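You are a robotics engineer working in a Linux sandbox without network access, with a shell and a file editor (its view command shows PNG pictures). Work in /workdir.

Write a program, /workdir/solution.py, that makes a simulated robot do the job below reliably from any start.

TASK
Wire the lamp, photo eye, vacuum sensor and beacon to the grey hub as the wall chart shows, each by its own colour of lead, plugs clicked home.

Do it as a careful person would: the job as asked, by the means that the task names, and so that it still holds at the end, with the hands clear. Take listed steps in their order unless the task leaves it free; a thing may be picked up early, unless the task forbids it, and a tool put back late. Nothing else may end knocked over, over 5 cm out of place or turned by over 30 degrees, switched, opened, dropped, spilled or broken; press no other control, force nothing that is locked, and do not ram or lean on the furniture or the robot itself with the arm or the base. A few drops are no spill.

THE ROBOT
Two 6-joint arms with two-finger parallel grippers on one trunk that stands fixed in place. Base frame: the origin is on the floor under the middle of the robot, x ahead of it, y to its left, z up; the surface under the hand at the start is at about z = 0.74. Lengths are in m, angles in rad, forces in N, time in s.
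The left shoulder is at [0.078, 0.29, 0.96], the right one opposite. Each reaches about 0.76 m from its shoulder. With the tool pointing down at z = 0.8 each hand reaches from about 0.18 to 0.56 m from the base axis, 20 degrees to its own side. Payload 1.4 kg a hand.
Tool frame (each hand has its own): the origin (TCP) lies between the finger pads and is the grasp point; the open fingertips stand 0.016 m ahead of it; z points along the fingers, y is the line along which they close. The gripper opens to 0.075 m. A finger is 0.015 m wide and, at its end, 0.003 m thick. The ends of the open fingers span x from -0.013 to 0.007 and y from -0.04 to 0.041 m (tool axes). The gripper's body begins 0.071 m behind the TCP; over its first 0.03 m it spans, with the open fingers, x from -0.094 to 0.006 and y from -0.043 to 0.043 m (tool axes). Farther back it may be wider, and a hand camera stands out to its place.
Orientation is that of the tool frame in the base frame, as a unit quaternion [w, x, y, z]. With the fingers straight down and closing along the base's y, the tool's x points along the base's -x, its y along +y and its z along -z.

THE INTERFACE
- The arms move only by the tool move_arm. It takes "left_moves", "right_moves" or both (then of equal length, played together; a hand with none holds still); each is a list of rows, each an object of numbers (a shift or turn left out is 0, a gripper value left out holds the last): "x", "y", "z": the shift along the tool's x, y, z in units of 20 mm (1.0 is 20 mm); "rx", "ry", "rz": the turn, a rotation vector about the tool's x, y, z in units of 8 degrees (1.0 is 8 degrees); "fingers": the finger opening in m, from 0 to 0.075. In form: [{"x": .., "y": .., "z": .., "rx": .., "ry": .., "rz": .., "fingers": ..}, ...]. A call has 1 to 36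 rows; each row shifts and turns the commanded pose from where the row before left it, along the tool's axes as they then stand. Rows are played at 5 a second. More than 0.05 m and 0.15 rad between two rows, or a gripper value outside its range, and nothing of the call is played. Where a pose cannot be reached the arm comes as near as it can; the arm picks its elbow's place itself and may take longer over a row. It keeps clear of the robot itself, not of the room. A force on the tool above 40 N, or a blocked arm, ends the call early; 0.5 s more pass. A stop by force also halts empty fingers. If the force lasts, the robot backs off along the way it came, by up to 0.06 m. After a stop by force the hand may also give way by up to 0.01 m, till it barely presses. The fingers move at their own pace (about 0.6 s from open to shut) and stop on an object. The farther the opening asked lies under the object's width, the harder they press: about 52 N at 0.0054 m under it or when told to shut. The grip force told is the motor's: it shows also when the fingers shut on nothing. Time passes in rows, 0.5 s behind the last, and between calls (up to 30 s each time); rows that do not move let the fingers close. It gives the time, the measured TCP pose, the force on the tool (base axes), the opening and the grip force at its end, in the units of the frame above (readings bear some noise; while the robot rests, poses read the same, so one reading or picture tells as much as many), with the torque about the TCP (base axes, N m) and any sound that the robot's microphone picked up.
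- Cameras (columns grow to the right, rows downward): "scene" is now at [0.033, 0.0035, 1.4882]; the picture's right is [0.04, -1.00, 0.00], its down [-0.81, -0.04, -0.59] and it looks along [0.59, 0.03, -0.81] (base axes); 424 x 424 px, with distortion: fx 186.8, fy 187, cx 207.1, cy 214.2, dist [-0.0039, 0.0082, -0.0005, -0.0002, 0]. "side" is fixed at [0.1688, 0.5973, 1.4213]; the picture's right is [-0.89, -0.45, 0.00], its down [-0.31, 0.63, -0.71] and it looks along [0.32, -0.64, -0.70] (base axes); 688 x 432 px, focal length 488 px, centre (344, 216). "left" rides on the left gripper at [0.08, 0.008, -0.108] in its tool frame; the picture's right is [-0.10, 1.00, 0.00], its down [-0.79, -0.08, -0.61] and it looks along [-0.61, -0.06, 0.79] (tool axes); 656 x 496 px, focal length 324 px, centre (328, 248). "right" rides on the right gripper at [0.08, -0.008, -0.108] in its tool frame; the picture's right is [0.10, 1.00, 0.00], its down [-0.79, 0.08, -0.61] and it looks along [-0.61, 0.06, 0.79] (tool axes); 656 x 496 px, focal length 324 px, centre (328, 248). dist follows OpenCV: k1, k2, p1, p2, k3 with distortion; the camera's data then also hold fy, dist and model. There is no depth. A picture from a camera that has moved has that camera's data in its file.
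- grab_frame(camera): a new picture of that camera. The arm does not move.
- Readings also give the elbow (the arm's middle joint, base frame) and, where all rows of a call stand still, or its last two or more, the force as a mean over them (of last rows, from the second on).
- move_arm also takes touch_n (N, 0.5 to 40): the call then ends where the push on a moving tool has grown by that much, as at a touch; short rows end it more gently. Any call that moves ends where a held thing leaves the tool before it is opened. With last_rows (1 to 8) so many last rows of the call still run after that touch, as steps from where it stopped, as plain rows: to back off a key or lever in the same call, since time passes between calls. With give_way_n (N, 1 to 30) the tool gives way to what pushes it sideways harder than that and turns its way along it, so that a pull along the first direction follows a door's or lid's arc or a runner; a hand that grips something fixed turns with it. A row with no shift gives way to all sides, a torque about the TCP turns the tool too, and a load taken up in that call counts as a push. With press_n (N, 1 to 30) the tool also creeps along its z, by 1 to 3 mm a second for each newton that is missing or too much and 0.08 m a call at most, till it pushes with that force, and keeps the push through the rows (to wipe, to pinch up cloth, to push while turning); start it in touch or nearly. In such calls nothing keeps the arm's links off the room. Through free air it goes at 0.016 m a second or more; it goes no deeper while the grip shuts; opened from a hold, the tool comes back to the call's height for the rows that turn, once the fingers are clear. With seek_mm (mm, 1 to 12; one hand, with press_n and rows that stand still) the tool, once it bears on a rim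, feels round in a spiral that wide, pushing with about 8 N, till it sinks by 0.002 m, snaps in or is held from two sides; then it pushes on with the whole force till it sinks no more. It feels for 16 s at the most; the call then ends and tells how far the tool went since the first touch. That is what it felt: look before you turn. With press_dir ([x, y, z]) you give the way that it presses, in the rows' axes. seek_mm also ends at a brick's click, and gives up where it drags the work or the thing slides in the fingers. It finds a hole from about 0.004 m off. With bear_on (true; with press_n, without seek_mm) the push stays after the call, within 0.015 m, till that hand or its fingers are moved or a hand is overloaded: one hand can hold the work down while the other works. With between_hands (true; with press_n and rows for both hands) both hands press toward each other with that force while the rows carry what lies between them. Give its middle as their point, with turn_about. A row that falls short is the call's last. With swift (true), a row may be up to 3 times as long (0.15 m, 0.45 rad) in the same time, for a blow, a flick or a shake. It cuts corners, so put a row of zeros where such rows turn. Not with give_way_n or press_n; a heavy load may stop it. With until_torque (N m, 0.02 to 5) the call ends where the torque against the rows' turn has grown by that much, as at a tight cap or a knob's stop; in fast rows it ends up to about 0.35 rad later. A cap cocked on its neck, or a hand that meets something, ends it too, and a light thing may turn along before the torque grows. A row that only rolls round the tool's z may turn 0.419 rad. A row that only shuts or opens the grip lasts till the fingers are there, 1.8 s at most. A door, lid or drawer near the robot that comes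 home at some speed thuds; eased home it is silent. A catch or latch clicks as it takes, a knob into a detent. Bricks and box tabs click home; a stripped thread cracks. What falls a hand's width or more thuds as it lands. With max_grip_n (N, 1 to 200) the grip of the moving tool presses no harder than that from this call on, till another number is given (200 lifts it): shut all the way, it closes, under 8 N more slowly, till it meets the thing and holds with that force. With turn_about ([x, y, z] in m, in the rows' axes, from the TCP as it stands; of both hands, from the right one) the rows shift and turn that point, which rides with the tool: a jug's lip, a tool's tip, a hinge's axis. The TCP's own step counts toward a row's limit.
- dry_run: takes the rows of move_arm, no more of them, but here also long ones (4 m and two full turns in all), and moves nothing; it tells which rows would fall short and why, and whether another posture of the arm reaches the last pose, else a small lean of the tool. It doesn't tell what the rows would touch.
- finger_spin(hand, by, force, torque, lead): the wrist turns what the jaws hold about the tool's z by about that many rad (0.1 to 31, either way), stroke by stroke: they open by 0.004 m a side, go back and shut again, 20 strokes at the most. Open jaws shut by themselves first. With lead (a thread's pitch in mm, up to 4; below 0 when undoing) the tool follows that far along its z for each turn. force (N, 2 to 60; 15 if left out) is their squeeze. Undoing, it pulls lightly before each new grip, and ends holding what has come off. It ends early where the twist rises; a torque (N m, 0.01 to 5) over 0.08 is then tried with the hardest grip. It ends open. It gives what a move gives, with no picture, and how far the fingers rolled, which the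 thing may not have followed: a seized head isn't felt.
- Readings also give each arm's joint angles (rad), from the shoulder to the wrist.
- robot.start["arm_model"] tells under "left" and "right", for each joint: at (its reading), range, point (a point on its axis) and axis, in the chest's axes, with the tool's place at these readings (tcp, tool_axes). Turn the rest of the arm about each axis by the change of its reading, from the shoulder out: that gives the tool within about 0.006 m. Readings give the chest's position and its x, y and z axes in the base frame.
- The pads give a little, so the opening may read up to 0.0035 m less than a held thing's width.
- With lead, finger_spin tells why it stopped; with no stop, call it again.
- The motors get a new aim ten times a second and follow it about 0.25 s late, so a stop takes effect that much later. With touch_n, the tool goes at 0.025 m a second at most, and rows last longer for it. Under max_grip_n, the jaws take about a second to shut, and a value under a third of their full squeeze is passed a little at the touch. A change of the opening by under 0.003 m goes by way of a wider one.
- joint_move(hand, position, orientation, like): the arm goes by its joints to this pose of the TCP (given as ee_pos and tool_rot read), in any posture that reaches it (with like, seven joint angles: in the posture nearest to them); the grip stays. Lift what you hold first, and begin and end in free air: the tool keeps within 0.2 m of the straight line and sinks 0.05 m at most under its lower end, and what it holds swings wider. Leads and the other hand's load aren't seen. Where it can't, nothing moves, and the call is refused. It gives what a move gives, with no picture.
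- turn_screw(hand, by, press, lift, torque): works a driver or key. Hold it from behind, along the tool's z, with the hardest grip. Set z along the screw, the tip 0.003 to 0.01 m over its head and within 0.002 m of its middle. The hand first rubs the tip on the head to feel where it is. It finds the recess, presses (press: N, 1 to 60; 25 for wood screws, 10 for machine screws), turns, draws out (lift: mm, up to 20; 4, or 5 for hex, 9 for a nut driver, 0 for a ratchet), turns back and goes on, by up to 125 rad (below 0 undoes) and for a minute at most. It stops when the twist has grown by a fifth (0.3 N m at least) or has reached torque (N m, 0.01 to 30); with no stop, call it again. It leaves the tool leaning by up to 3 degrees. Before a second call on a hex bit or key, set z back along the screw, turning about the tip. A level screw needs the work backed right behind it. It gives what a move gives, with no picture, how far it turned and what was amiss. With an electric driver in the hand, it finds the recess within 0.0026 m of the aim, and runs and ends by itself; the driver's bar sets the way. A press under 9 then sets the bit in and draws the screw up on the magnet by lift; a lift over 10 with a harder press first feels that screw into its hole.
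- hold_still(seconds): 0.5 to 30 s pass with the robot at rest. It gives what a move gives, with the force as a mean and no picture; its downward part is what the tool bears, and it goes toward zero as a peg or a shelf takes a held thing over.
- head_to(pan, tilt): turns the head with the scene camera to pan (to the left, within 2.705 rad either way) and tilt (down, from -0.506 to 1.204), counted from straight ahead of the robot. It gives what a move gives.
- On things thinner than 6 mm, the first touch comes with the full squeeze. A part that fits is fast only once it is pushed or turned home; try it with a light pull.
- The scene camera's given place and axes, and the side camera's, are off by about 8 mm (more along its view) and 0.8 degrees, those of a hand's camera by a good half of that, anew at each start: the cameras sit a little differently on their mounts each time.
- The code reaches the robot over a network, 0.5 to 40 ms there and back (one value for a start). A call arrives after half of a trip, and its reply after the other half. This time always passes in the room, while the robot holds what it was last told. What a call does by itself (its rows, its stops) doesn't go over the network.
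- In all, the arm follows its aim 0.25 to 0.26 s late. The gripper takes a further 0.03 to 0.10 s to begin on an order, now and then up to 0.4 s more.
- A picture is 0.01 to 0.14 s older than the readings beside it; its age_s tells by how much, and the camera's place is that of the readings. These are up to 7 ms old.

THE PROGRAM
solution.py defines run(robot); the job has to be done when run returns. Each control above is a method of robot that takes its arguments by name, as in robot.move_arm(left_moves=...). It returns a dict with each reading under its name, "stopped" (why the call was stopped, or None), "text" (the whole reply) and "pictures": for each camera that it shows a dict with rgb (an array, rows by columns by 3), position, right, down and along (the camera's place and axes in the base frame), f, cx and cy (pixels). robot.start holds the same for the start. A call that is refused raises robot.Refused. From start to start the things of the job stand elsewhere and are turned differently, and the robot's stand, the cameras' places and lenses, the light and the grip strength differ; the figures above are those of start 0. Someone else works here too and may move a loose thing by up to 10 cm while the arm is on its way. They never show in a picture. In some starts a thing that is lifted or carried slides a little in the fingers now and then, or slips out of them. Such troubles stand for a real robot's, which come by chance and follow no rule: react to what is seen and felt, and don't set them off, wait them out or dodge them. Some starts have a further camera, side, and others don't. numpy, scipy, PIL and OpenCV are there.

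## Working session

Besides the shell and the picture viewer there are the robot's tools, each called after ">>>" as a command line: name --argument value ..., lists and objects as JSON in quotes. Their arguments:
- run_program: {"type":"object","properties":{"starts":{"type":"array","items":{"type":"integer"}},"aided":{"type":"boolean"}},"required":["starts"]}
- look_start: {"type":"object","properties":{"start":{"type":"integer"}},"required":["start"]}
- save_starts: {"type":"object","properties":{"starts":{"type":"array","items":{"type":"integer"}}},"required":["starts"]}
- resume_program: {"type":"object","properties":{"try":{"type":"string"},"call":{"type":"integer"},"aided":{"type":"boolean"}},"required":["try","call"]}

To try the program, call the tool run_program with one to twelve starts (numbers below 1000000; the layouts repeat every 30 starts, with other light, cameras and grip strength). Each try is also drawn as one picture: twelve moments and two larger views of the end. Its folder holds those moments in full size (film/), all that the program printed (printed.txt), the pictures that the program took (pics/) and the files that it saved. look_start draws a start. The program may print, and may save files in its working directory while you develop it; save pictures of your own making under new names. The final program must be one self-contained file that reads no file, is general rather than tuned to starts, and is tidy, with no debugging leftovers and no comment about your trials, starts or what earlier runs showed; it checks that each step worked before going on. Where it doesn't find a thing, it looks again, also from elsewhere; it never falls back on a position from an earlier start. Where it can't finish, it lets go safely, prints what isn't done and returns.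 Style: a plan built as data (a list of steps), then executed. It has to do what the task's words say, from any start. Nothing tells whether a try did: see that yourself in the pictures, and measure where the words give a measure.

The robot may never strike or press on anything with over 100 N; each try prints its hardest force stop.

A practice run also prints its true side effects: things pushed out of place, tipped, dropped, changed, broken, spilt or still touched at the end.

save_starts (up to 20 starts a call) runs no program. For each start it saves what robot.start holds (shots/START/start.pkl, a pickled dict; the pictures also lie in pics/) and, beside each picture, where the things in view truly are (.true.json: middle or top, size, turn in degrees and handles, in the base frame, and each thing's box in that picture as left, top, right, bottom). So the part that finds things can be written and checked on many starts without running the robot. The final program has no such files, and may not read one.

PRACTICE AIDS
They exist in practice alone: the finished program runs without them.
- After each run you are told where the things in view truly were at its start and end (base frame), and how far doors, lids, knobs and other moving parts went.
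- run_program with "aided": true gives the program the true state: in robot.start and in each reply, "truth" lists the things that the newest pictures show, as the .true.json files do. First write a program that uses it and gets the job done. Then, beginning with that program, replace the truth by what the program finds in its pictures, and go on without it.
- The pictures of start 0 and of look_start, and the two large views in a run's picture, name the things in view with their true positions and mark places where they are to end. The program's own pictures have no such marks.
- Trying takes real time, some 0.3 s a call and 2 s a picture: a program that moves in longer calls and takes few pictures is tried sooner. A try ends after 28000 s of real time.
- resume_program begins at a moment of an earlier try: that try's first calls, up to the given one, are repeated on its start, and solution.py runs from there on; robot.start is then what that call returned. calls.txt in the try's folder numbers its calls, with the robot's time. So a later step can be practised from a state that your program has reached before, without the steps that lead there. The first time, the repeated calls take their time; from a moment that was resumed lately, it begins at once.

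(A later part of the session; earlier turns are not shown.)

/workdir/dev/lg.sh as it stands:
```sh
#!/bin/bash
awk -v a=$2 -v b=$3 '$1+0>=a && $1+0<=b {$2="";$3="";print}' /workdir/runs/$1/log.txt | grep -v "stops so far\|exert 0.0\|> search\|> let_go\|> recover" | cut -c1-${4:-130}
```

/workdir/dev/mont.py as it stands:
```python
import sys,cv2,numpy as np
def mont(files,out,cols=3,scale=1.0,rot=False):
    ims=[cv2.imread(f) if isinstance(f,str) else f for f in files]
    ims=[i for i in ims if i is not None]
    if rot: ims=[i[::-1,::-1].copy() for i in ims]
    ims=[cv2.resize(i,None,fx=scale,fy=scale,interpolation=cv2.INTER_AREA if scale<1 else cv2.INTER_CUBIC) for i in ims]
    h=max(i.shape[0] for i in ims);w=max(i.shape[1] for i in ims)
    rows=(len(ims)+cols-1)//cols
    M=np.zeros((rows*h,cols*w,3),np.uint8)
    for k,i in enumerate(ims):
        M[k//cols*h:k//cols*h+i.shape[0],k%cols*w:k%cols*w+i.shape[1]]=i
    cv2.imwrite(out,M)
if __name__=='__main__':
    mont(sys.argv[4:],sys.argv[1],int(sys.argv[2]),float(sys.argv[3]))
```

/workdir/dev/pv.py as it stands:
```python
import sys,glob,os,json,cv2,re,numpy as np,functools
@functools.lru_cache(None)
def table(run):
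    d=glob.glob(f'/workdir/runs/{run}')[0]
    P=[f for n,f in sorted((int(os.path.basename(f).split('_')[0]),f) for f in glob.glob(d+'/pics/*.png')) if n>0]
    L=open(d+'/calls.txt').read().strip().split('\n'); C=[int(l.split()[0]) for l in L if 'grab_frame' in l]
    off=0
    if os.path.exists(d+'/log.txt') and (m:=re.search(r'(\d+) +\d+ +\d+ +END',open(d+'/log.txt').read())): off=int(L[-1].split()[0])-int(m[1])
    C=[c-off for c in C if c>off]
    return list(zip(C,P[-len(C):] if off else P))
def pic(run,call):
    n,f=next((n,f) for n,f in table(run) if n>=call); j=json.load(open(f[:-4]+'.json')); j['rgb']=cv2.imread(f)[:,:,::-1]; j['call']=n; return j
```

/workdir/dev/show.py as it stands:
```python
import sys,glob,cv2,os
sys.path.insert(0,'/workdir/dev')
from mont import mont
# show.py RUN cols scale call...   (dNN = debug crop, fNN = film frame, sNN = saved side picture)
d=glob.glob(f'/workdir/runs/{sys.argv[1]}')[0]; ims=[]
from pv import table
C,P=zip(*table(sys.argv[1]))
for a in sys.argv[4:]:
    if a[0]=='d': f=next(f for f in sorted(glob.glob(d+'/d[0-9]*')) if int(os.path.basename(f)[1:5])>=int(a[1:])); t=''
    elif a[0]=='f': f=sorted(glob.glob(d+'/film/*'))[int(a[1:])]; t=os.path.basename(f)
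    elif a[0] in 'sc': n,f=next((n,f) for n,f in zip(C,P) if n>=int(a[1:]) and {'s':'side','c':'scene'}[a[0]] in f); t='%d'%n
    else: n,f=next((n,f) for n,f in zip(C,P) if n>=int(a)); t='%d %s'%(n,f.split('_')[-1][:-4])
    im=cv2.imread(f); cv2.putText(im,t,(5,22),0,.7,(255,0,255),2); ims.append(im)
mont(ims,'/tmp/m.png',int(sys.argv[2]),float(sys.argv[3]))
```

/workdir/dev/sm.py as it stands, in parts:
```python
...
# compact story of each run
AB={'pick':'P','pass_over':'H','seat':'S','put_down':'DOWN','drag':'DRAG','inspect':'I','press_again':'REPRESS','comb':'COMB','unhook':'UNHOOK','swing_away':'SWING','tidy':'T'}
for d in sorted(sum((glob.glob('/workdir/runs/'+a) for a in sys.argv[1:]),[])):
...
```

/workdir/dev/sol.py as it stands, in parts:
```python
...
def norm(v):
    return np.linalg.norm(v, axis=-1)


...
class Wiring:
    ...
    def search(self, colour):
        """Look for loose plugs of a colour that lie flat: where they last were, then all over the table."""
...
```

>>> run_program --starts '[121,101,107,89,151,81,63,67,40,88,36,42]'

```text
start 121: the program ran to its end; ended at 913 s after 735 calls; force stops 0; side effects: none; picture: runs/040_start121/film.png
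truly, at the start (base frame, m): yellow lead middle [0.299, -0.244, 0.742]; yellow plug middle [0.337, -0.114, 0.747], turned -24.0 degrees; yellow plug middle [0.295, -0.109, 0.747], turned -109.0 degrees; red lead middle [0.343, 0.211, 0.742]; red plug middle [0.333, 0.076, 0.747], turned 134.0 degrees; red plug middle [0.292, 0.086, 0.747], turned 16.0 degrees; green lead middle [0.42, 0.247, 0.742]; green plug middle [0.43, 0.113, 0.747], turned 168.0 degrees; green plug middle [0.389, 0.116, 0.747], turned 17.0 degrees; blue lead middle [0.452, -0.166, 0.742]; blue plug middle [0.427, -0.033, 0.747], turned 7.0 degrees; blue plug middle [0.387, -0.047, 0.747], turned -149.0 degrees
truly, at the end (base frame, m): yellow lead middle [0.291, 0.074, 0.81]; yellow plug middle [0.225, 0.155, 0.797], turned 5.0 degrees; yellow plug middle [0.225, 0.045, 0.788], turned 92.0 degrees; red lead middle [0.212, 0.141, 0.824]; red plug middle [0.224, -0.005, 0.788], turned 172.0 degrees; red plug middle [0.225, 0.269, 0.797], turned -80.0 degrees; green lead middle [0.23, -0.198, 0.851]; green plug middle [0.224, -0.338, 0.787], turned 108.0 degrees; green plug middle [0.225, -0.055, 0.788], turned -24.0 degrees; blue lead middle [0.278, -0.197, 0.81]; blue plug middle [0.225, -0.104, 0.789], turned -46.0 degrees; blue plug middle [0.224, -0.219, 0.793], turned 99.0 degrees

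start 101: the program ran to its end; ended at 768 s after 590 calls; force stops 0; side effects: none; picture: runs/040_start101/film.png
truly, at the start (base frame, m): yellow lead middle [0.332, -0.144, 0.745]; yellow plug middle [0.307, -0.012, 0.747], turned 13.0 degrees; yellow plug middle [0.267, -0.032, 0.747], turned 50.0 degrees; red lead middle [0.348, 0.199, 0.744]; red plug middle [0.325, 0.068, 0.747], turned -15.0 degrees; red plug middle [0.289, 0.077, 0.747], turned -22.0 degrees; green lead middle [0.412, 0.319, 0.743]; green plug middle [0.437, 0.184, 0.747], turned 170.0 degrees; green plug middle [0.401, 0.188, 0.748], turned -22.0 degrees; blue lead middle [0.394, -0.042, 0.742]; blue plug middle [0.444, 0.083, 0.747], turned -43.0 degrees; blue plug middle [0.403, 0.094, 0.747], turned -157.0 degrees
truly, at the end (base frame, m): yellow lead middle [0.238, 0.122, 0.834]; yellow plug middle [0.225, 0.144, 0.789], turned -78.0 degrees; yellow plug middle [0.225, 0.253, 0.797], turned -145.0 degrees; red lead middle [0.228, 0.19, 0.835]; red plug middle [0.225, 0.095, 0.788], turned 64.0 degrees; red plug middle [0.225, 0.366, 0.798], turned -84.0 degrees; green lead middle [0.219, -0.053, 0.824]; green plug middle [0.225, 0.045, 0.788], turned -6.0 degrees; green plug middle [0.224, -0.237, 0.787], turned -29.0 degrees; blue lead middle [0.285, -0.092, 0.805]; blue plug middle [0.225, -0.005, 0.789], turned -46.0 degrees; blue plug middle [0.224, -0.12, 0.793], turned 103.0 degrees

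start 107: the program ran to its end; ended at 682 s after 502 calls; force stops 0; side effects: none; picture: runs/040_start107/film.png
truly, at the start (base frame, m): yellow lead middle [0.291, -0.187, 0.742]; yellow plug middle [0.341, -0.064, 0.747], turned -27.0 degrees; yellow plug middle [0.301, -0.05, 0.747], turned -76.0 degrees; red lead middle [0.317, 0.305, 0.742]; red plug middle [0.343, 0.172, 0.747], turned 23.0 degrees; red plug middle [0.3, 0.173, 0.747], turned 28.0 degrees; green lead middle [0.345, 0.178, 0.743]; green plug middle [0.33, 0.039, 0.747], turned -10.0 degrees; green plug middle [0.293, 0.059, 0.747], turned -9.0 degrees; blue lead middle [0.444, -0.15, 0.742]; blue plug middle [0.453, -0.015, 0.747], turned -8.0 degrees; blue plug middle [0.411, -0.019, 0.747], turned -164.0 degrees
truly, at the end (base frame, m): yellow lead middle [0.303, 0.175, 0.817]; yellow plug middle [0.225, 0.255, 0.796], turned 97.0 degrees; yellow plug middle [0.225, 0.145, 0.788], turned 90.0 degrees; red lead middle [0.225, 0.231, 0.822]; red plug middle [0.225, 0.095, 0.788], turned -165.0 degrees; red plug middle [0.225, 0.37, 0.796], turned -90.0 degrees; green lead middle [0.235, -0.108, 0.797]; green plug middle [0.225, -0.238, 0.786], turned -154.0 degrees; green plug middle [0.224, 0.045, 0.789], turned -77.0 degrees; blue lead middle [0.281, -0.101, 0.808]; blue plug middle [0.225, -0.005, 0.788], turned -34.0 degrees; blue plug middle [0.225, -0.12, 0.792], turned 92.0 degrees

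start 89: the program ran to its end; ended at 674 s after 514 calls; force stops 0; side effects: none; picture: runs/040_start89/film.png
truly, at the start (base frame, m): yellow lead middle [0.289, -0.219, 0.742]; yellow plug middle [0.306, -0.09, 0.747], turned -7.0 degrees; yellow plug middle [0.276, -0.085, 0.747], turned -27.0 degrees; red lead middle [0.323, 0.248, 0.743]; red plug middle [0.321, 0.113, 0.747], turned 170.0 degrees; red plug middle [0.281, 0.12, 0.747], turned 165.0 degrees; green lead middle [0.378, 0.25, 0.743]; green plug middle [0.422, 0.123, 0.747], turned 12.0 degrees; green plug middle [0.38, 0.115, 0.747], turned 13.0 degrees; blue lead middle [0.349, -0.101, 0.742]; blue plug middle [0.373, 0.032, 0.747], turned -22.0 degrees; blue plug middle [0.331, 0.033, 0.747], turned -161.0 degrees
truly, at the end (base frame, m): yellow lead middle [0.242, 0.074, 0.824]; yellow plug middle [0.225, 0.205, 0.796], turned 20.0 degrees; yellow plug middle [0.225, 0.095, 0.788], turned 104.0 degrees; red lead middle [0.233, 0.143, 0.843]; red plug middle [0.225, 0.045, 0.788], turned -151.0 degrees; red plug middle [0.225, 0.318, 0.797], turned -111.0 degrees; green lead middle [0.224, -0.107, 0.835]; green plug middle [0.225, -0.005, 0.788], turned 112.0 degrees; green plug middle [0.224, -0.288, 0.787], turned -17.0 degrees; blue lead middle [0.292, -0.137, 0.807]; blue plug middle [0.225, -0.055, 0.788], turned -34.0 degrees; blue plug middle [0.225, -0.17, 0.792], turned 112.0 degrees

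start 151: the program ran to its end; ended at 894 s after 726 calls; force stops 0; side effects: none; picture: runs/040_start151/film.png
truly, at the start (base frame, m): yellow lead middle [0.299, -0.244, 0.742]; yellow plug middle [0.337, -0.114, 0.747], turned -24.0 degrees; yellow plug middle [0.295, -0.109, 0.747], turned -109.0 degrees; red lead middle [0.343, 0.211, 0.742]; red plug middle [0.333, 0.076, 0.747], turned 134.0 degrees; red plug middle [0.292, 0.086, 0.747], turned 16.0 degrees; green lead middle [0.42, 0.247, 0.742]; green plug middle [0.43, 0.113, 0.747], turned 168.0 degrees; green plug middle [0.389, 0.116, 0.747], turned 17.0 degrees; blue lead middle [0.452, -0.166, 0.742]; blue plug middle [0.427, -0.033, 0.747], turned 7.0 degrees; blue plug middle [0.387, -0.047, 0.747], turned -149.0 degrees
truly, at the end (base frame, m): yellow lead middle [0.303, 0.09, 0.792]; yellow plug middle [0.225, 0.156, 0.796], turned 6.0 degrees; yellow plug middle [0.225, 0.045, 0.789], turned 97.0 degrees; red lead middle [0.218, 0.139, 0.824]; red plug middle [0.224, -0.005, 0.789], turned 160.0 degrees; red plug middle [0.225, 0.27, 0.796], turned -82.0 degrees; green lead middle [0.246, -0.192, 0.843]; green plug middle [0.224, -0.338, 0.786], turned 164.0 degrees; green plug middle [0.225, -0.055, 0.788], turned -30.0 degrees; blue lead middle [0.266, -0.213, 0.797]; blue plug middle [0.225, -0.219, 0.793], turned 110.0 degrees; blue plug middle [0.225, -0.105, 0.788], turned -90.0 degrees

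start 81: the program ran to its end; ended at 997 s after 702 calls; force stops 0; side effects: none; picture: runs/040_start81/film.png
truly, at the start (base frame, m): yellow lead middle [0.38, -0.122, 0.744]; yellow plug middle [0.379, 0.016, 0.747], turned 19.0 degrees; yellow plug middle [0.342, -0.003, 0.747], turned 21.0 degrees; red lead middle [0.345, 0.218, 0.742]; red plug middle [0.371, 0.088, 0.747], turned 178.0 degrees; red plug middle [0.33, 0.082, 0.747], turned 16.0 degrees; green lead middle [0.456, 0.293, 0.742]; green plug middle [0.461, 0.158, 0.747], turned 166.0 degrees; green plug middle [0.419, 0.163, 0.747], turned 16.0 degrees; blue lead middle [0.396, -0.198, 0.742]; blue plug middle [0.448, -0.073, 0.747], turned -32.0 degrees; blue plug middle [0.407, -0.063, 0.747], turned 176.0 degrees
truly, at the end (base frame, m): yellow lead middle [0.224, 0.138, 0.832]; yellow plug middle [0.276, 0.096, 0.79], turned 104.0 degrees; yellow plug middle [0.275, 0.206, 0.797], turned -24.0 degrees; red lead middle [0.289, 0.181, 0.8]; red plug middle [0.275, 0.046, 0.789], turned -154.0 degrees; red plug middle [0.275, 0.319, 0.796], turned -110.0 degrees; green lead middle [0.295, -0.155, 0.834]; green plug middle [0.274, -0.288, 0.786], turned 157.0 degrees; green plug middle [0.275, -0.005, 0.788], turned -86.0 degrees; blue lead middle [0.347, -0.147, 0.793]; blue plug middle [0.275, -0.055, 0.788], turned 92.0 degrees; blue plug middle [0.275, -0.17, 0.792], turned 106.0 degrees

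start 63: the program ran to its end; ended at 755 s after 553 calls; force stops 0; side effects: none; picture: runs/040_start63/film.png
truly, at the start (base frame, m): yellow lead middle [0.354, -0.082, 0.744]; yellow plug middle [0.372, 0.052, 0.747], turned 177.0 degrees; yellow plug middle [0.332, 0.051, 0.747], turned 178.0 degrees; red lead middle [0.324, 0.323, 0.742]; red plug middle [0.358, 0.2, 0.747], turned -169.0 degrees; red plug middle [0.319, 0.185, 0.747], turned 30.0 degrees; green lead middle [0.511, 0.26, 0.742]; green plug middle [0.507, 0.125, 0.747], turned 162.0 degrees; green plug middle [0.466, 0.132, 0.747], turned 12.0 degrees; blue lead middle [0.373, -0.087, 0.744]; blue plug middle [0.451, 0.013, 0.747], turned -18.0 degrees; blue plug middle [0.42, 0.049, 0.747], turned -30.0 degrees
truly, at the end (base frame, m): yellow lead middle [0.349, 0.175, 0.815]; yellow plug middle [0.275, 0.255, 0.796], turned 79.0 degrees; yellow plug middle [0.275, 0.145, 0.788], turned 73.0 degrees; red lead middle [0.284, 0.226, 0.799]; red plug middle [0.275, 0.095, 0.788], turned -131.0 degrees; red plug middle [0.275, 0.37, 0.796], turned -103.0 degrees; green lead middle [0.291, -0.111, 0.834]; green plug middle [0.274, -0.238, 0.786], turned -180.0 degrees; green plug middle [0.275, 0.045, 0.788], turned -90.0 degrees; blue lead middle [0.348, -0.093, 0.797]; blue plug middle [0.275, -0.005, 0.789], turned 55.0 degrees; blue plug middle [0.275, -0.12, 0.792], turned 127.0 degrees

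start 67: the program ran to its end; ended at 901 s after 633 calls; force stops 0; side effects: none; picture: runs/040_start67/film.png
truly, at the start (base frame, m): yellow lead middle [0.351, -0.171, 0.742]; yellow plug middle [0.373, -0.038, 0.747], turned -17.0 degrees; yellow plug middle [0.331, -0.038, 0.747], turned -102.0 degrees; red lead middle [0.326, 0.279, 0.742]; red plug middle [0.368, 0.162, 0.747], turned -160.0 degrees; red plug middle [0.331, 0.141, 0.747], turned 46.0 degrees; green lead middle [0.414, 0.305, 0.742]; green plug middle [0.454, 0.176, 0.747], turned -179.0 degrees; green plug middle [0.413, 0.17, 0.747], turned 31.0 degrees; blue lead middle [0.453, -0.131, 0.742]; blue plug middle [0.517, -0.012, 0.747], turned -32.0 degrees; blue plug middle [0.477, 0.002, 0.747], turned 172.0 degrees
truly, at the end (base frame, m): yellow lead middle [0.346, 0.121, 0.798]; yellow plug middle [0.275, 0.205, 0.796], turned 71.0 degrees; yellow plug middle [0.275, 0.095, 0.788], turned 93.0 degrees; red lead middle [0.293, 0.183, 0.804]; red plug middle [0.275, 0.045, 0.788], turned 101.0 degrees; red plug middle [0.275, 0.32, 0.796], turned -119.0 degrees; green lead middle [0.285, -0.16, 0.841]; green plug middle [0.274, -0.288, 0.786], turned 165.0 degrees; green plug middle [0.275, -0.005, 0.788], turned -85.0 degrees; blue lead middle [0.336, -0.148, 0.803]; blue plug middle [0.275, -0.055, 0.788], turned -16.0 degrees; blue plug middle [0.274, -0.169, 0.793], turned 100.0 degrees

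start 40: the program ran to its end; ended at 1242 s after 909 calls; force stops 0; side effects: none; picture: runs/040_start40/film.png
truly, at the start (base frame, m): yellow lead middle [0.517, -0.151, 0.742]; yellow plug middle [0.524, -0.016, 0.747], turned -163.0 degrees; yellow plug middle [0.483, -0.021, 0.747], turned -59.0 degrees; red lead middle [0.533, 0.307, 0.742]; red plug middle [0.524, 0.173, 0.747], turned 147.0 degrees; red plug middle [0.483, 0.182, 0.747], turned 5.0 degrees; green lead middle [0.68, 0.367, 0.742]; green plug middle [0.635, 0.24, 0.747], turned 144.0 degrees; green plug middle [0.598, 0.26, 0.747], turned -6.0 degrees; blue lead middle [0.59, -0.046, 0.742]; blue plug middle [0.66, 0.07, 0.747], turned -39.0 degrees; blue plug middle [0.621, 0.086, 0.747], turned 168.0 degrees
truly, at the end (base frame, m): yellow lead middle [0.445, 0.21, 0.796]; yellow plug middle [0.424, 0.305, 0.797], turned 153.0 degrees; yellow plug middle [0.425, 0.195, 0.788], turned -34.0 degrees; red lead middle [0.424, 0.236, 0.769]; red plug middle [0.329, 0.241, 0.672], turned -164.0 degrees; red plug middle [0.425, 0.145, 0.788], turned 171.0 degrees; green lead middle [0.378, -0.049, 0.813]; green plug middle [0.424, 0.095, 0.788], turned 152.0 degrees; green plug middle [0.425, -0.188, 0.786], turned 21.0 degrees; blue lead middle [0.462, -0.039, 0.799]; blue plug middle [0.424, -0.069, 0.793], turned 141.0 degrees; blue plug middle [0.425, 0.045, 0.788], turned 143.0 degrees

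start 88: the program ran to its end; ended at 739 s after 524 calls; force stops 0; side effects: none; picture: runs/040_start88/film.png
truly, at the start (base frame, m): yellow lead middle [0.498, -0.274, 0.742]; yellow plug middle [0.537, -0.144, 0.747], turned -25.0 degrees; yellow plug middle [0.495, -0.139, 0.747], turned -110.0 degrees; red lead middle [0.5, 0.125, 0.742]; red plug middle [0.535, -0.005, 0.747], turned 166.0 degrees; red plug middle [0.493, -0.01, 0.747], turned 24.0 degrees; green lead middle [0.591, 0.262, 0.742]; green plug middle [0.596, 0.128, 0.747], turned 166.0 degrees; green plug middle [0.554, 0.133, 0.747], turned 16.0 degrees; blue lead middle [0.669, -0.132, 0.742]; blue plug middle [0.618, -0.007, 0.747], turned 18.0 degrees; blue plug middle [0.582, -0.029, 0.747], turned -138.0 degrees
truly, at the end (base frame, m): yellow lead middle [0.347, 0.098, 0.861]; yellow plug middle [0.425, 0.155, 0.796], turned -113.0 degrees; yellow plug middle [0.425, 0.045, 0.788], turned -8.0 degrees; red lead middle [0.374, 0.139, 0.815]; red plug middle [0.424, 0.27, 0.796], turned 33.0 degrees; red plug middle [0.425, -0.005, 0.788], turned -128.0 degrees; green lead middle [0.382, -0.203, 0.847]; green plug middle [0.425, -0.338, 0.786], turned 120.0 degrees; green plug middle [0.425, -0.055, 0.788], turned 42.0 degrees; blue lead middle [0.504, -0.172, 0.822]; blue plug middle [0.425, -0.22, 0.792], turned 73.0 degrees; blue plug middle [0.425, -0.105, 0.788], turned -171.0 degrees

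start 36: the program ran to its end; ended at 714 s after 554 calls; force stops 0; side effects: none; picture: runs/040_start36/film.png
truly, at the start (base frame, m): yellow lead middle [0.33, -0.115, 0.742]; yellow plug middle [0.369, 0.01, 0.747], turned -27.0 degrees; yellow plug middle [0.329, 0.023, 0.747], turned -64.0 degrees; red lead middle [0.399, 0.336, 0.745]; red plug middle [0.38, 0.212, 0.747], turned -23.0 degrees; red plug middle [0.337, 0.208, 0.747], turned -20.0 degrees; green lead middle [0.438, 0.355, 0.746]; green plug middle [0.502, 0.243, 0.747], turned 29.0 degrees; green plug middle [0.46, 0.222, 0.747], turned 13.0 degrees; blue lead middle [0.442, -0.081, 0.742]; blue plug middle [0.492, 0.045, 0.747], turned -25.0 degrees; blue plug middle [0.451, 0.054, 0.747], turned 178.0 degrees
truly, at the end (base frame, m): yellow lead middle [0.277, 0.172, 0.857]; yellow plug middle [0.276, 0.304, 0.797], turned 25.0 degrees; yellow plug middle [0.275, 0.194, 0.789], turned 60.0 degrees; red lead middle [0.28, 0.241, 0.846]; red plug middle [0.275, 0.145, 0.788], turned -121.0 degrees; red plug middle [0.275, 0.418, 0.797], turned -96.0 degrees; green lead middle [0.265, -0.007, 0.835]; green plug middle [0.274, -0.188, 0.787], turned -73.0 degrees; green plug middle [0.275, 0.096, 0.788], turned 84.0 degrees; blue lead middle [0.346, -0.052, 0.798]; blue plug middle [0.276, 0.045, 0.789], turned 62.0 degrees; blue plug middle [0.275, -0.07, 0.792], turned 108.0 degrees

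start 42: the program ran to its end; ended at 1236 s after 885 calls; force stops 0; side effects: none; picture: runs/040_start42/film.png
truly, at the start (base frame, m): yellow lead middle [0.341, -0.115, 0.742]; yellow plug middle [0.383, 0.01, 0.747], turned -23.0 degrees; yellow plug middle [0.343, 0.021, 0.747], turned -73.0 degrees; red lead middle [0.382, 0.263, 0.744]; red plug middle [0.368, 0.127, 0.747], turned 173.0 degrees; red plug middle [0.333, 0.14, 0.747], turned 165.0 degrees; green lead middle [0.431, 0.202, 0.742]; green plug middle [0.511, 0.093, 0.747], turned -165.0 degrees; green plug middle [0.473, 0.074, 0.747], turned 44.0 degrees; blue lead middle [0.46, -0.207, 0.742]; blue plug middle [0.473, -0.072, 0.747], turned -9.0 degrees; blue plug middle [0.431, -0.075, 0.747], turned -166.0 degrees
truly, at the end (base frame, m): yellow lead middle [0.274, 0.188, 0.811]; yellow plug middle [0.274, 0.255, 0.797], turned 64.0 degrees; yellow plug middle [0.275, 0.146, 0.79], turned 109.0 degrees; red lead middle [0.272, 0.22, 0.807]; red plug middle [0.275, 0.095, 0.788], turned -119.0 degrees; red plug middle [0.275, 0.37, 0.796], turned -107.0 degrees; green lead middle [0.336, -0.104, 0.817]; green plug middle [0.275, -0.239, 0.786], turned 159.0 degrees; green plug middle [0.275, 0.045, 0.788], turned -139.0 degrees; blue lead middle [0.338, -0.102, 0.803]; blue plug middle [0.275, -0.005, 0.788], turned 49.0 degrees; blue plug middle [0.275, -0.12, 0.792], turned 106.0 degrees
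```

```bash
cd /workdir; cp -r src src_v8; sed -i "s/'tidy':'T'}/'tidy':'T','twist':'tw'}/" dev/sm.py; python3 dev/sm.py '040*' | cut -c1-520 | grep -v "^  [0-9]* [a-z]*: P[^ ]* H S[^ ]* \(tw \)\?\(P[^ ]* DOWN \)\?P[^ ]* H S[^ ]* \(tw \)\?\(T I \)\?$"
```

```text
040_start101 
  175 yellow: Pr-105 H SlX1.* tw Pl-90/s-6.0 DOWN Pl-90/s-6.0 DOWN Pr-90 !269:[fingers have come down on something] Pr-90 H Sleye...* tw 
  455 green: Pr-90 H SlX3.* Pl-105 H Srbea !539:[right hand is held back] Srbea.* T I 
  END 590 calls 768s real 952s missing [] 
040_start107 
  END 502 calls 682s real 792s missing [] 
040_start121 
  400 green: Pr111 H SlX3.* Pl-70/s3.0 DOWN Pl-90 H Srbea.* T SWING !531:[red lead is out of reach] SWING SWING !597:[red lead is out of reach] SWING SWING !663:[red lead is out of reach] SWING !729:[not done: a lead may still touch robot] I 
  END 735 calls 913s real 948s missing [] 
040_start151 
  165 yellow: Pl111 H SrX1.* tw Pr-90 H Sleye.* <264 left OOR> tw 
  383 green: Pr111 H SlX3.* Pl111 !452:[fingers did not close on green plug alone] Pl-90 H Srbea.* T SWING SWING !573:[red lead is out of reach] SWING SWING !639:[red lead is out of reach] SWING SWING !706:[red lead is out of reach] !720:[not done: a lead may still touch robot] I 
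  END 726 calls 894s real 917s missing [] 
040_start36 
  171 yellow: Pr-90 H SlX1.* tw Pl-90/s-6.0 DOWN Pr111/s14.5 DOWN Pr-105 H Sleye.* 
  END 554 calls 714s real 811s missing [] 
040_start40 
  63 red: Pl90/s-6.0 DOWN Pr111 H SlX2.* Pr111 !134:[right hand is held back] Pr111/s14.5 !149:[right hand is held back] Pl-70/s-6.0 DOWN Pr111 H Sllam...... !267:[plug does not click home in lamp] DOWN P DRAG !282:[red lead offers no hold] Pl-90/s3.0 !288:[red plug is no longer where it was] P <311 the right forearm leant on something, up to 11 N> <313 the right forearm leant on something, up to 5 N> DRAG !316:[red lead offers no hold] P DRAG !326:[red lead offers no hold] P DRAG !334:[red lead offers no hold] P D
  368 yellow: Pr-90 !377:[right hand is held back] Pr-90/s3.0 DOWN Pr-90 H SlX1.* Pl-70/s-6.0 DOWN P !478:[yellow plug is no longer where it was] Pr111/s14.5 H Sleye.* 
  525 blue: Pl-105 H SrX4.* Pl-55/s-6.0 Slvac.* 
  724 red: P DRAG !737:[red lead offers no hold] P DRAG !749:[red lead offers no hold] P DRAG !757:[red lead offers no hold] P DRAG !765:[red lead offers no hold] P DRAG !775:[red lead offers no hold] P DRAG !785:[red lead offers no hold] P <788 the right forearm leant on something, up to 11 N> DRAG !799:[red lead offers no hold] P DRAG !807:[red lead offers no hold] P DRAG !815:[red lead offers no hold] T I 
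  820 red: P DRAG !829:[red lead offers no hold] P DRAG !837:[red lead offers no hold] P DRAG !845:[red lead offers no hold] P DRAG !853:[red lead offers no hold] P DRAG !865:[red lead offers no hold] P DRAG !877:[red lead offers no hold] P DRAG !886:[red lead offers no hold] P DRAG !894:[red lead offers no hold] P DRAG !902:[red lead offers no hold] T I !902:[not done: red lead is not plugged into lamp] 
  END 909 calls 1242s real 1138s missing [('red', 'lamp')] 
040_start42 
  63 red: Pr111 H Sllam.* Pr111 !123:[fingers have come down on something] Pl-105 H SrX2.* 
  177 yellow: Pl-105 H SrX1.* Pl-90/s-6.0 !232:[left hand is held back] Pr-70/s3.0 !243:[right hand is held back] P DRAG !252:[yellow lead offers no hold] Pl-90/s3.0 !258:[left hand is held back] Pr-70/s3.0 !275:[right hand is held back] P DRAGl90/s0.0 <300 left OOR> !300:[left arm cannot go on] <302 left OOR> Pl90/s3.0 DOWN Pl-90/s3.0 !331:[yellow plug is no longer where it was] Pr-70/s-6.0 !341:[yellow plug is no longer where it was] Pr111 !350:[yellow plug is no longer where it was] Pr111/s14.5 !359:[yellow plug
  682 green: Pr111 H <702 heard: thud> <703 stopped in row 1 (right hand): the held thing left> !703:[stopped in row 1 (right hand): held thing le] Pr-90 H SlX3.* Pl-55/s-6.0 !771:[fingers have come down on something] Pr60/s3.0 DOWN P !807:[green plug is no longer where it was] Pl111 H Srbea.* T I 
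  END 885 calls 1236s real 1163s missing [] 
040_start63 
  161 yellow: Pr-90 H SlX1.* tw Pl-70/s-6.0 DOWN Pl-90/s3.0 DOWN Pr-105 H Sleye.* 
  390 green: Pr111 H SlX3.* P DRAGr90/s0.0 P DRAGr90/s0.0 Pl-90 H Srbea.* T I 
  END 553 calls 754s real 840s missing [] 
040_start67 
  164 yellow: Pl111 H SrX1.* Pl-90/s3.0 DOWN Pl-90/s3.0 DOWN Pr-105 H Sleye...* tw 
  421 green: Pr111 H SlX3.* Pl-55/s-6.0 DOWN Pl-90 DOWN Pl-90 DOWN Pl-90 DOWN Pl-90/s14.5 DOWN Pl-90 H Srbea.* T I 
  END 633 calls 901s real 936s missing [] 
040_start81 
  158 yellow: Pl111 H !192:[right fingers did not close on plug alone] H !213:[right fingers did not close on plug alone] H !235:[right fingers did not close on plug alone] DOWN Pl111 H !275:[right fingers did not close on plug alone] H SrX1.* tw Pl90/s-6.0 DOWN Pr-90 H Sleye.* tw 
  390 blue: P DRAGr-90/s0.0 P DRAGl90/s0.0 Pl-105 H Srvac.* Pl-90 H SrX4.* 
  529 green: Pr111 H SlX3.* Pl-55/s3.0 DOWN Pl-105 H Srbea.* T SWING I 
  END 702 calls 997s real 951s missing [] 
040_start88 
  281 blue: P DRAGr90/s0.0 Pl111 H SrX4.* Pl-90 H Srvac.* 
  END 524 calls 739s real 770s missing [] 
040_start89 
  179 yellow: Pr-105 H <205 the right forearm leant on something, up to 7 N> SlX1.* tw Pr-90 H Sleye..* tw 
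  END 514 calls 674s real 820s missing [] 
```

```bash
cd /workdir; dev/lg.sh 040_start40 196 290 120 | grep -v "fit share" | head -60; cd dev; python3 show.py 040_start40 3 .66 207 222 238 250 272 277
```

```text
205   grip left w 12.6 F [-1.4 1.5 -0.2] at [ 0.537 -0.062 0.904] z [-0.01 -0.94 -0.35]
208   > seat left lamp .
212   held left a 0.2 s -3.0 off -0.5 w 12.6
214   held left a 0.2 s -3.0 off -0.5 w 12.6
218   exert -11.0 F [-0. 0.2 10.8] pin [-0.3 0.1 5.1] tilt 0.3
219   exert -20.0 F [ 0. 0.2 19.2] pin [-0.7 -0.4 3.4] tilt 0.3
220   exert -27.0 F [ 0.8 0.5 26.1] pin [-3.2 -1.5 1. ] tilt 0.8
223   rub F [-2.3 -1. 3.3] pin [-0.6 -0.7 5.8]
224   exert -11.0 F [ 0.7 0.1 11.4] pin [-0.5 -1. 4.7] tilt 1.0
225   exert -20.0 F [-0.3 0.2 19.4] pin [-0.8 -1.4 3.1] tilt 1.0
226   exert -27.0 F [-0.2 0.4 25.3] pin [-3. -1.8 0.8] tilt 0.9
229   anchor left lag 9.6 moved [ 0.3 0.1 -0.6]
232   held left a 0.2 s -3.0 off -0.5 w 12.6
237   exert -11.0 F [ 1.4 0.6 10.7] pin [1.4 0.4 4.9] tilt 0.3
238   exert -20.0 F [ 0.9 0.3 19.2] pin [1.1 0.2 3.1] tilt 0.2
239   exert -27.0 F [-0.4 -0. 26. ] pin [-0.7 -0.3 0.7] tilt 0.2
242   rub F [-2.4 0.6 3.6] pin [ 1.3 -0.5 5.8]
243   exert -11.0 F [-0.4 0.1 9.1] pin [ 1.1 -0.5 4.7] tilt 0.9
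244   exert -20.0 F [-0.4 -0. 18.3] pin [ 1. -0.5 2.7] tilt 0.9
245   exert -27.0 F [-0.5 0.4 26. ] pin [-1.5 -0.8 0.4] tilt 0.8
248   anchor left lag 9.8 moved [1.8 0.7 0.2]
251   held left a 0.2 s -3.0 off -0.5 w 12.6
256   exert -11.0 F [ 0.3 0.3 10.6] pin [ 3.4 -1.2 4.7] tilt 0.2
257   exert -20.0 F [ 0.4 0.6 19. ] pin [ 2.9 -1.2 3.2] tilt 0.2
258   exert -27.0 F [-0.6 0.2 25.7] pin [ 1.1 -1.7 0.9] tilt 0.7
261   rub F [-1.6 -0.5 4. ] pin [ 2.5 -1.5 5.3]
262   exert -11.0 F [-1.3 -0.3 9.7] pin [ 2.6 -1. 4.5] tilt 1.1
263   exert -20.0 F [-1.3 -0.4 18.2] pin [ 2.4 -1.1 2.7] tilt 1.1
264   exert -27.0 F [-0.7 -0.1 25.6] pin [ 0.8 -1. 0.8] tilt 1.1
267   anchor left lag 10.7 moved [ 0.1 0.2 -0.8]
268   > put_down left {'lamp': 0.8}
273   > pick red {'lamp': 0.8}
276   seen yybb
278   seen
280   seen bb
280   > drag red
282   seen yb
282   > pick red {'lamp': 0.8}
284   seen ry [0.503 0.306 0.745] yaw 108
284   grasp left cost 4.8 s 3.0 open 27 a -90 roll 0 [0.503 0.306 0.745]
290   > pick red {'lamp': 0.8}
```

View /tmp/m.png

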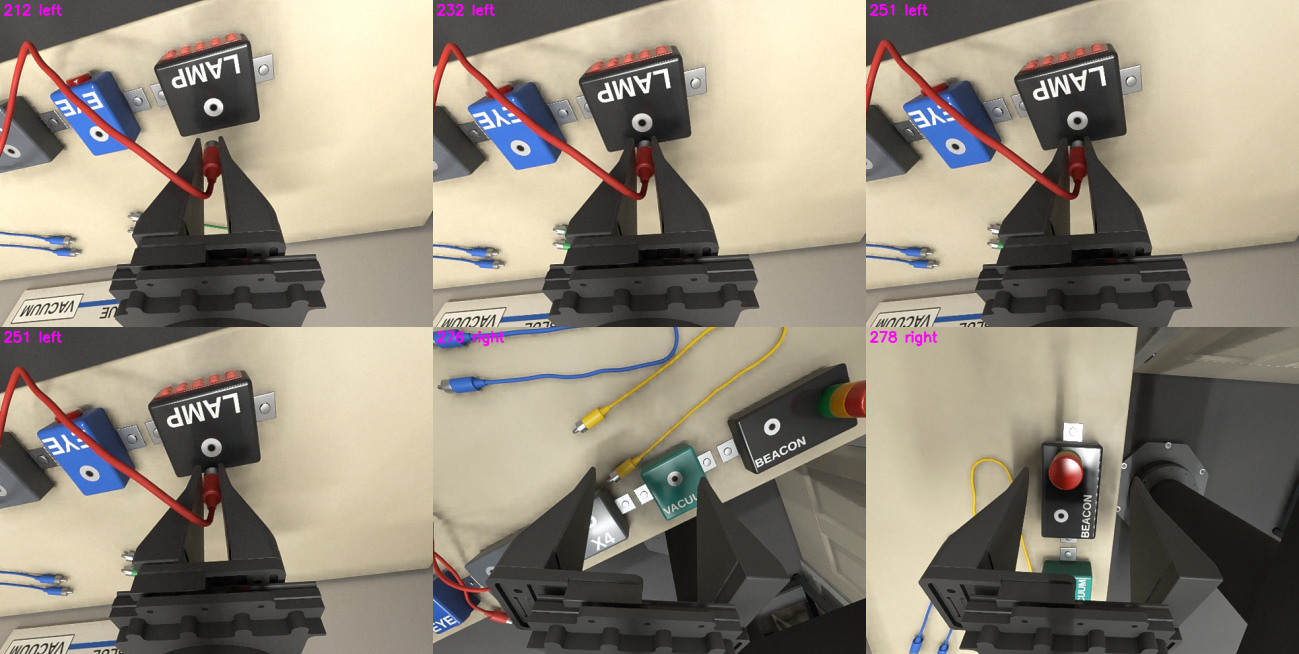

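```bash
cd /workdir; dev/lg.sh 040_start40 185 232 120 | grep "fit share\|held\|grip\|pass_over\|TEXT"; dev/lg.sh 040_start40 284 316 120 | grep -v "> "; cd dev; ls ../runs/040_start40/ | grep "d0[12][09 1]" | tr '\n' ' '; python3 show.py 040_start40 3 .66 201 d201 d214 284 288 292
```

```text
188   grip right w 13.1 F [-2.4 -1.1 1.4] at [ 0.505 -0.069 0.756] z [ 0.07 0.36 -0.93]
190   fit share 0.50 moved [-0.3 0.4 1.8]
190   fit share 0.56 moved [-0.7 -0.8 -0.3] SLID
190   held right a 111.8 s 16.5 off 2.5 w 13.1
190   > pass_over right [ 0.27 0.594 1.388 0.643 0.966 -1.141] -0.003 0.000 [ 1. -0. 0.]
192   fit share 0.56 moved [-0.9 0. 2.1]
192   fit share 0.62 moved [-0.2 -0.6 -1.9] SLID
192   held right a 111.8 s 17.2 off 0.3 w 13.1
196   fit share 0.76 moved [-1. 2.4 -1.2]
198   fit share 0.00 moved [0. 0. 0.]
200   fit share 0.80 moved [-11.2 6. -16.1]
205   grip left w 12.6 F [-1.4 1.5 -0.2] at [ 0.537 -0.062 0.904] z [-0.01 -0.94 -0.35]
212   fit share 0.24 moved [-0.5 -0.1 0.8]
212   fit share 0.56 moved [ 1.2 0.6 -1.9] SLID
212   held left a 0.2 s -3.0 off -0.5 w 12.6
214   fit share 0.11 moved [-2. 0.2 1. ]
214   fit share 0.56 moved [ 1.1 0.6 -1.9] SLID
214   held left a 0.2 s -3.0 off -0.5 w 12.6
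232   fit share 0.25 moved [ 0.5 -0.4 2.8]
232   fit share 0.56 moved [ 1.2 0.5 -1.7] SLID
232   held left a 0.2 s -3.0 off -0.5 w 12.6
284   seen ry [0.503 0.306 0.745] yaw 108
284   grasp left cost 4.8 s 3.0 open 27 a -90 roll 0 [0.503 0.306 0.745]
288   fit share 0.00 moved [0. 0. 0.]
292   seen gg
294   seen gg
296   seen gg
298   seen gg
301   seen ybb
303   seen
305   seen bb
307   seen
309   seen
311   TEXT ['the right forearm leant on something, up to 11 N']
312   seen
313   TEXT ['the right forearm leant on something, up to 5 N']
314   seen
316   seen
d0103_fit.jpg d0114_fit.jpg d0116_fit.jpg d0190_fit.jpg d0192_fit.jpg d0196_fit.jpg d0198_fit.jpg d0200_fit.jpg d0212_fit.jpg d0214_fit.jpg 
```

View /tmp/m.png

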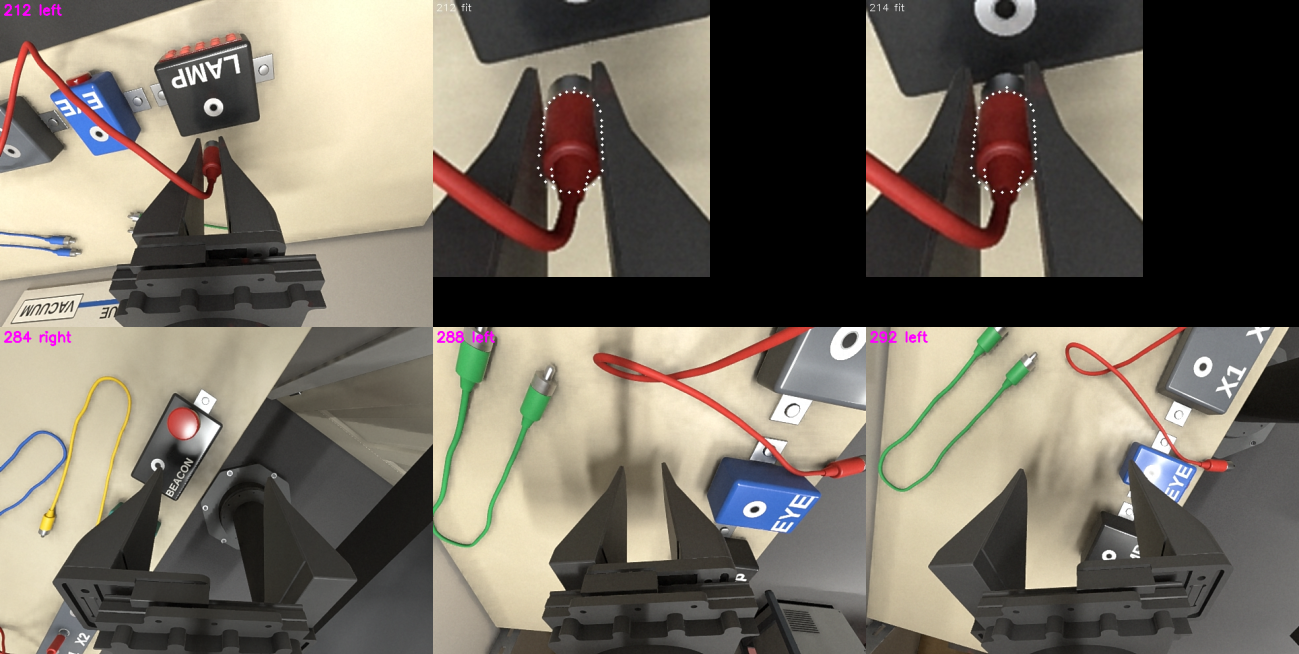

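```bash
cd /workdir; sed -n '/^def plug_outline/,/^def find_cable/p' src/b_vision.py
```

```text
def plug_outline(view, centre, axis):
    """Pixels on the outline of the coloured part of plugs, with their outward normals."""
    along, share, rim = PLUG_SAMPLES
    centre, axis = centre[..., None, :], axis[..., None, :]
    ahead = dot(view.place - centre, axis)
    toward = view.place - centre - axis * ahead[..., None]
    limb = np.arccos(BODY_RADIUS / np.maximum(norm(toward), BODY_RADIUS))
    angle = np.where((rim < 0) & (ahead < -BODY_HALF), np.pi + share * (np.pi - limb), share * limb)[..., None]
    radial = np.cos(angle) * unit(toward) + np.sin(angle) * np.cross(axis, unit(toward))
    points = centre + along[:, None] * axis + np.interp(along, *PLUG_PROFILE)[:, None] * radial
    pixels, normals = view.normals(points, np.where(rim[:, None] == 0, axis, np.cross(axis, radial)))
    outward = view.project(points + 1e-4 * np.where(rim[:, None] == 0, radial, rim[:, None] * axis)) - pixels
    return pixels, normals * np.sign(dot(normals, outward))[..., None]


def plug_covers(view, centre, axis, pixels):
    depths = norm(centre - view.place) + np.linspace(-0.035, 0.035, 71)
    points = view.place - centre + view.ray(pixels)[:, None] * depths[:, None]
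    along = points @ axis
    return (dot(points, points) - along ** 2 < np.interp(along, *PLUG_PROFILE, left=0, right=0) ** 2).any(1)


def plug_scores(view, colour, centres, axes, slack):
    """How much of each outline has the lead's colour just inside it and not just outside."""
    pixels, normals = plug_outline(view, centres, axes)
    step = normals * slack * view.scale(centres)[..., None, None]
    inside, outside = sample(view.mask[colour], pixels - step), sample(view.mask[colour], pixels + step)
    return np.where(sample(view.free, pixels - step, 0) > 0, inside - outside, 0.4).mean(-1)


def fit_plug(view, start, prior, frame, place_spread, axis_spread):
    """Fit the outline, from `start`, with the spreads of `prior` given along the frame's axes.

    Gives the plug and the share of its visible outline that fits.
    """
    spread = np.r_[place_spread, axis_spread]

    def pose(x):
        return prior.centre + frame @ x[:3], unit(prior.axis + frame @ x[3:])

    def misfit(x):
        return np.r_[dot(plug_outline(view, *pose(x))[0] - edges, normals)[good] * 4 / reach, x / spread]

    x = np.r_[(start.centre - prior.centre) @ frame, (start.axis - prior.axis) @ frame]
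    for reach in (5, 3, 2):
        pixels, normals = plug_outline(view, *pose(x))
        edges, strength = find_edges(view.shade[prior.colour], pixels, normals, reach)
        visible = ~plug_covers(view, *pose(x), pixels + 1.5 * normals) & (sample(view.free, pixels - normals, 0) > 0)
        good = visible & (strength > 1.0)
        x = refine(misfit, x, 2)
    return Plug(prior.colour, *pose(x)), (abs(misfit(x)[:-6]) < 2).sum() / max(visible.sum(), 16)


def track_plug(view, expected, reach, swing, place_spread, axis_spread):
    """Find a plug near where it is expected, turned about the vertical by up to `swing`, and tell how well it fits."""
    steps = np.arange(-reach, reach + 1e-4, 0.001)
    shifts = np.transpose(grid(steps, steps, [0])) @ view.axes.T
    angles = np.arange(-swing, swing + 1e-4, 0.1)
    axes = turn(np.outer(angles, UP)) @ expected.axis
    scores = np.array([plug_scores(view, expected.colour, expected.centre + shifts, axis, 0.0013) for axis in axes])
    k, j = np.unravel_index(np.argmax(scores - 8 * norm(shifts) - 0.2 * abs(angles)[:, None]), scores.shape)
    guess = Plug(expected.colour, expected.centre + shifts[j], axes[k])
    plug, share = fit_plug(view, guess, expected, np.eye(3), place_spread, axis_spread)
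    return plug, share * (scores[k, j] > 0.2 and scores[k, j] + share > 0.95)


def stands_at(view, colour, socket):
    body = socket + 0.003 * CIRCLE + np.linspace(0.016, 0.028, 5)[:, None, None] * UP
    return sample(view.mask[colour] & view.free, view.project(body)).mean() > 0.5


def thick_places(view, colour):
    """Places on the table in front of which this colour shows about as thick as a plug."""
    thickness = cv2.distanceTransform(view.mask[colour] & view.free, cv2.DIST_L2, 5)
    rows, columns = np.nonzero(thickness > 2.5)
    places = view.on_level(np.c_[columns, rows], TABLE + BODY_RADIUS)
    ratio = thickness[rows, columns] / (BODY_RADIUS * view.scale(places))
    return thinned(places[(ratio > 0.7) & (ratio < 2.2) & (unit(view.place - places)[:, 2] > 0.4)], 0.002)


def find_lying(view, colour, seeds):
    """Plugs of one colour that lie flat on the table at some of these places."""
    if not len(seeds):
        return []
    scores = np.array([plug_scores(view, colour, seeds, axis, 0.0016) for axis in CIRCLE])
    best, plugs = scores.max(0), []
    while best.max() > 0.45:
        index = best.argmax()
        guesses = [Plug(colour, seeds[index], way * CIRCLE[scores[:, index].argmax()]) for way in (1, -1)]
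        fits = [fit_plug(view, guess, guess, np.eye(3), *LYING_SPREADS) for guess in guesses]
        merits = [share + plug_scores(view, colour, plug.centre, plug.axis, 0.0016) for plug, share in fits]
        plug = fits[np.argmax(merits)][0]
        if max(merits) > 1.2 and all(norm(plug.centre - other.centre) > 0.011 for other in plugs):
            plugs.append(plug)
        best[norm(seeds - seeds[index]) < 0.011] = 0
    return plugs


def find_cable(view, colour):
```

```bash
cd /workdir; cat > dev/st2.py <<'EOT'
import sys,glob,re,collections,numpy as np
H=[];S=[]
for d in sorted(sum((glob.glob('/workdir/runs/'+a) for a in sys.argv[1:]),[])):
    mode=None
    for l in open(d+'/log.txt'):
        w=l.split()
        if '> pass_over' in l: mode='h0'
        elif '> seat' in l: mode='s'; sh=[]
        elif '> ' in l: mode=None
        if mode=='h0' and ' held ' in l: mode='h'
        if 'fit share' in l:
            mv=np.linalg.norm([float(x) for x in re.search(r'\[(.*?)\]',l)[1].split()])
            if mode=='h': H.append((round(mv,1),float(w[5]),d.split('/')[-1][:3]+'_'+d.split('start')[1],w[0]))
            if mode=='s': sh.append(float(w[5]))
        if mode=='s' and ' held ' in l and w[0].isdigit(): S.append((sh,d.split('/')[-1][:3]+'_'+d.split('start')[1],w[0])); sh=[]
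print(len(H),*[ '%s/%s@%s:%s'%h for h in sorted(H)[::-1][:16]])
print(len(S),*['%s@%s:%s'%s for s in sorted(S)[:26]])
EOT
python3 dev/st2.py '037*' '040*'; cd dev;  python3 show.py 040_start40 3 .66 196 198 200 d196 d198 d200
```

```text
330 20.5/0.8@040_40:200 14.1/0.43@037_33:409 12.1/0.54@040_101:481 12.0/0.43@037_33:359 10.5/0.61@037_91:155 10.2/0.71@040_107:194 10.2/0.57@037_45:369 10.1/0.2@037_64:621 9.8/0.56@037_51:296 9.7/1.0@040_121:370 9.7/0.28@037_51:324 9.6/0.7@037_91:347 9.5/1.0@040_63:365 9.5/1.0@037_91:349 9.5/0.97@037_56:385 9.4/0.71@037_56:203
410 [0.11, 0.56]@040_40:214 [0.19, 0.56]@040_40:251 [0.2, 0.26]@037_51:721 [0.24, 0.56]@040_40:212 [0.25, 0.19]@037_51:719 [0.25, 0.56]@040_40:232 [0.28, 0.31]@037_51:724 [0.31, 0.36]@040_151:202 [0.35, 0.25]@037_51:398 [0.42, 0.18]@037_51:400 [0.44, 0.18]@037_51:403 [0.44, 0.44]@037_71:200 [0.44, 0.44]@040_121:197 [0.47, 0.53]@040_63:194 [0.47, 0.55]@040_63:199 [0.5, 0.44]@040_67:407 [0.5, 0.5]@040_107:295 [0.5, 0.56]@037_49:357 [0.5, 0.56]@037_49:359 [0.5, 0.61]@037_51:614 [0.5, 0.81]@040_101:383 [0.55, 0.55]@040_36:209 [0.56, 0.06]@037_51:456 [0.56, 0.39]@037_51:458 [0.56, 0.5]@037_51:472 [0.56, 0.5]@040_67:405
```

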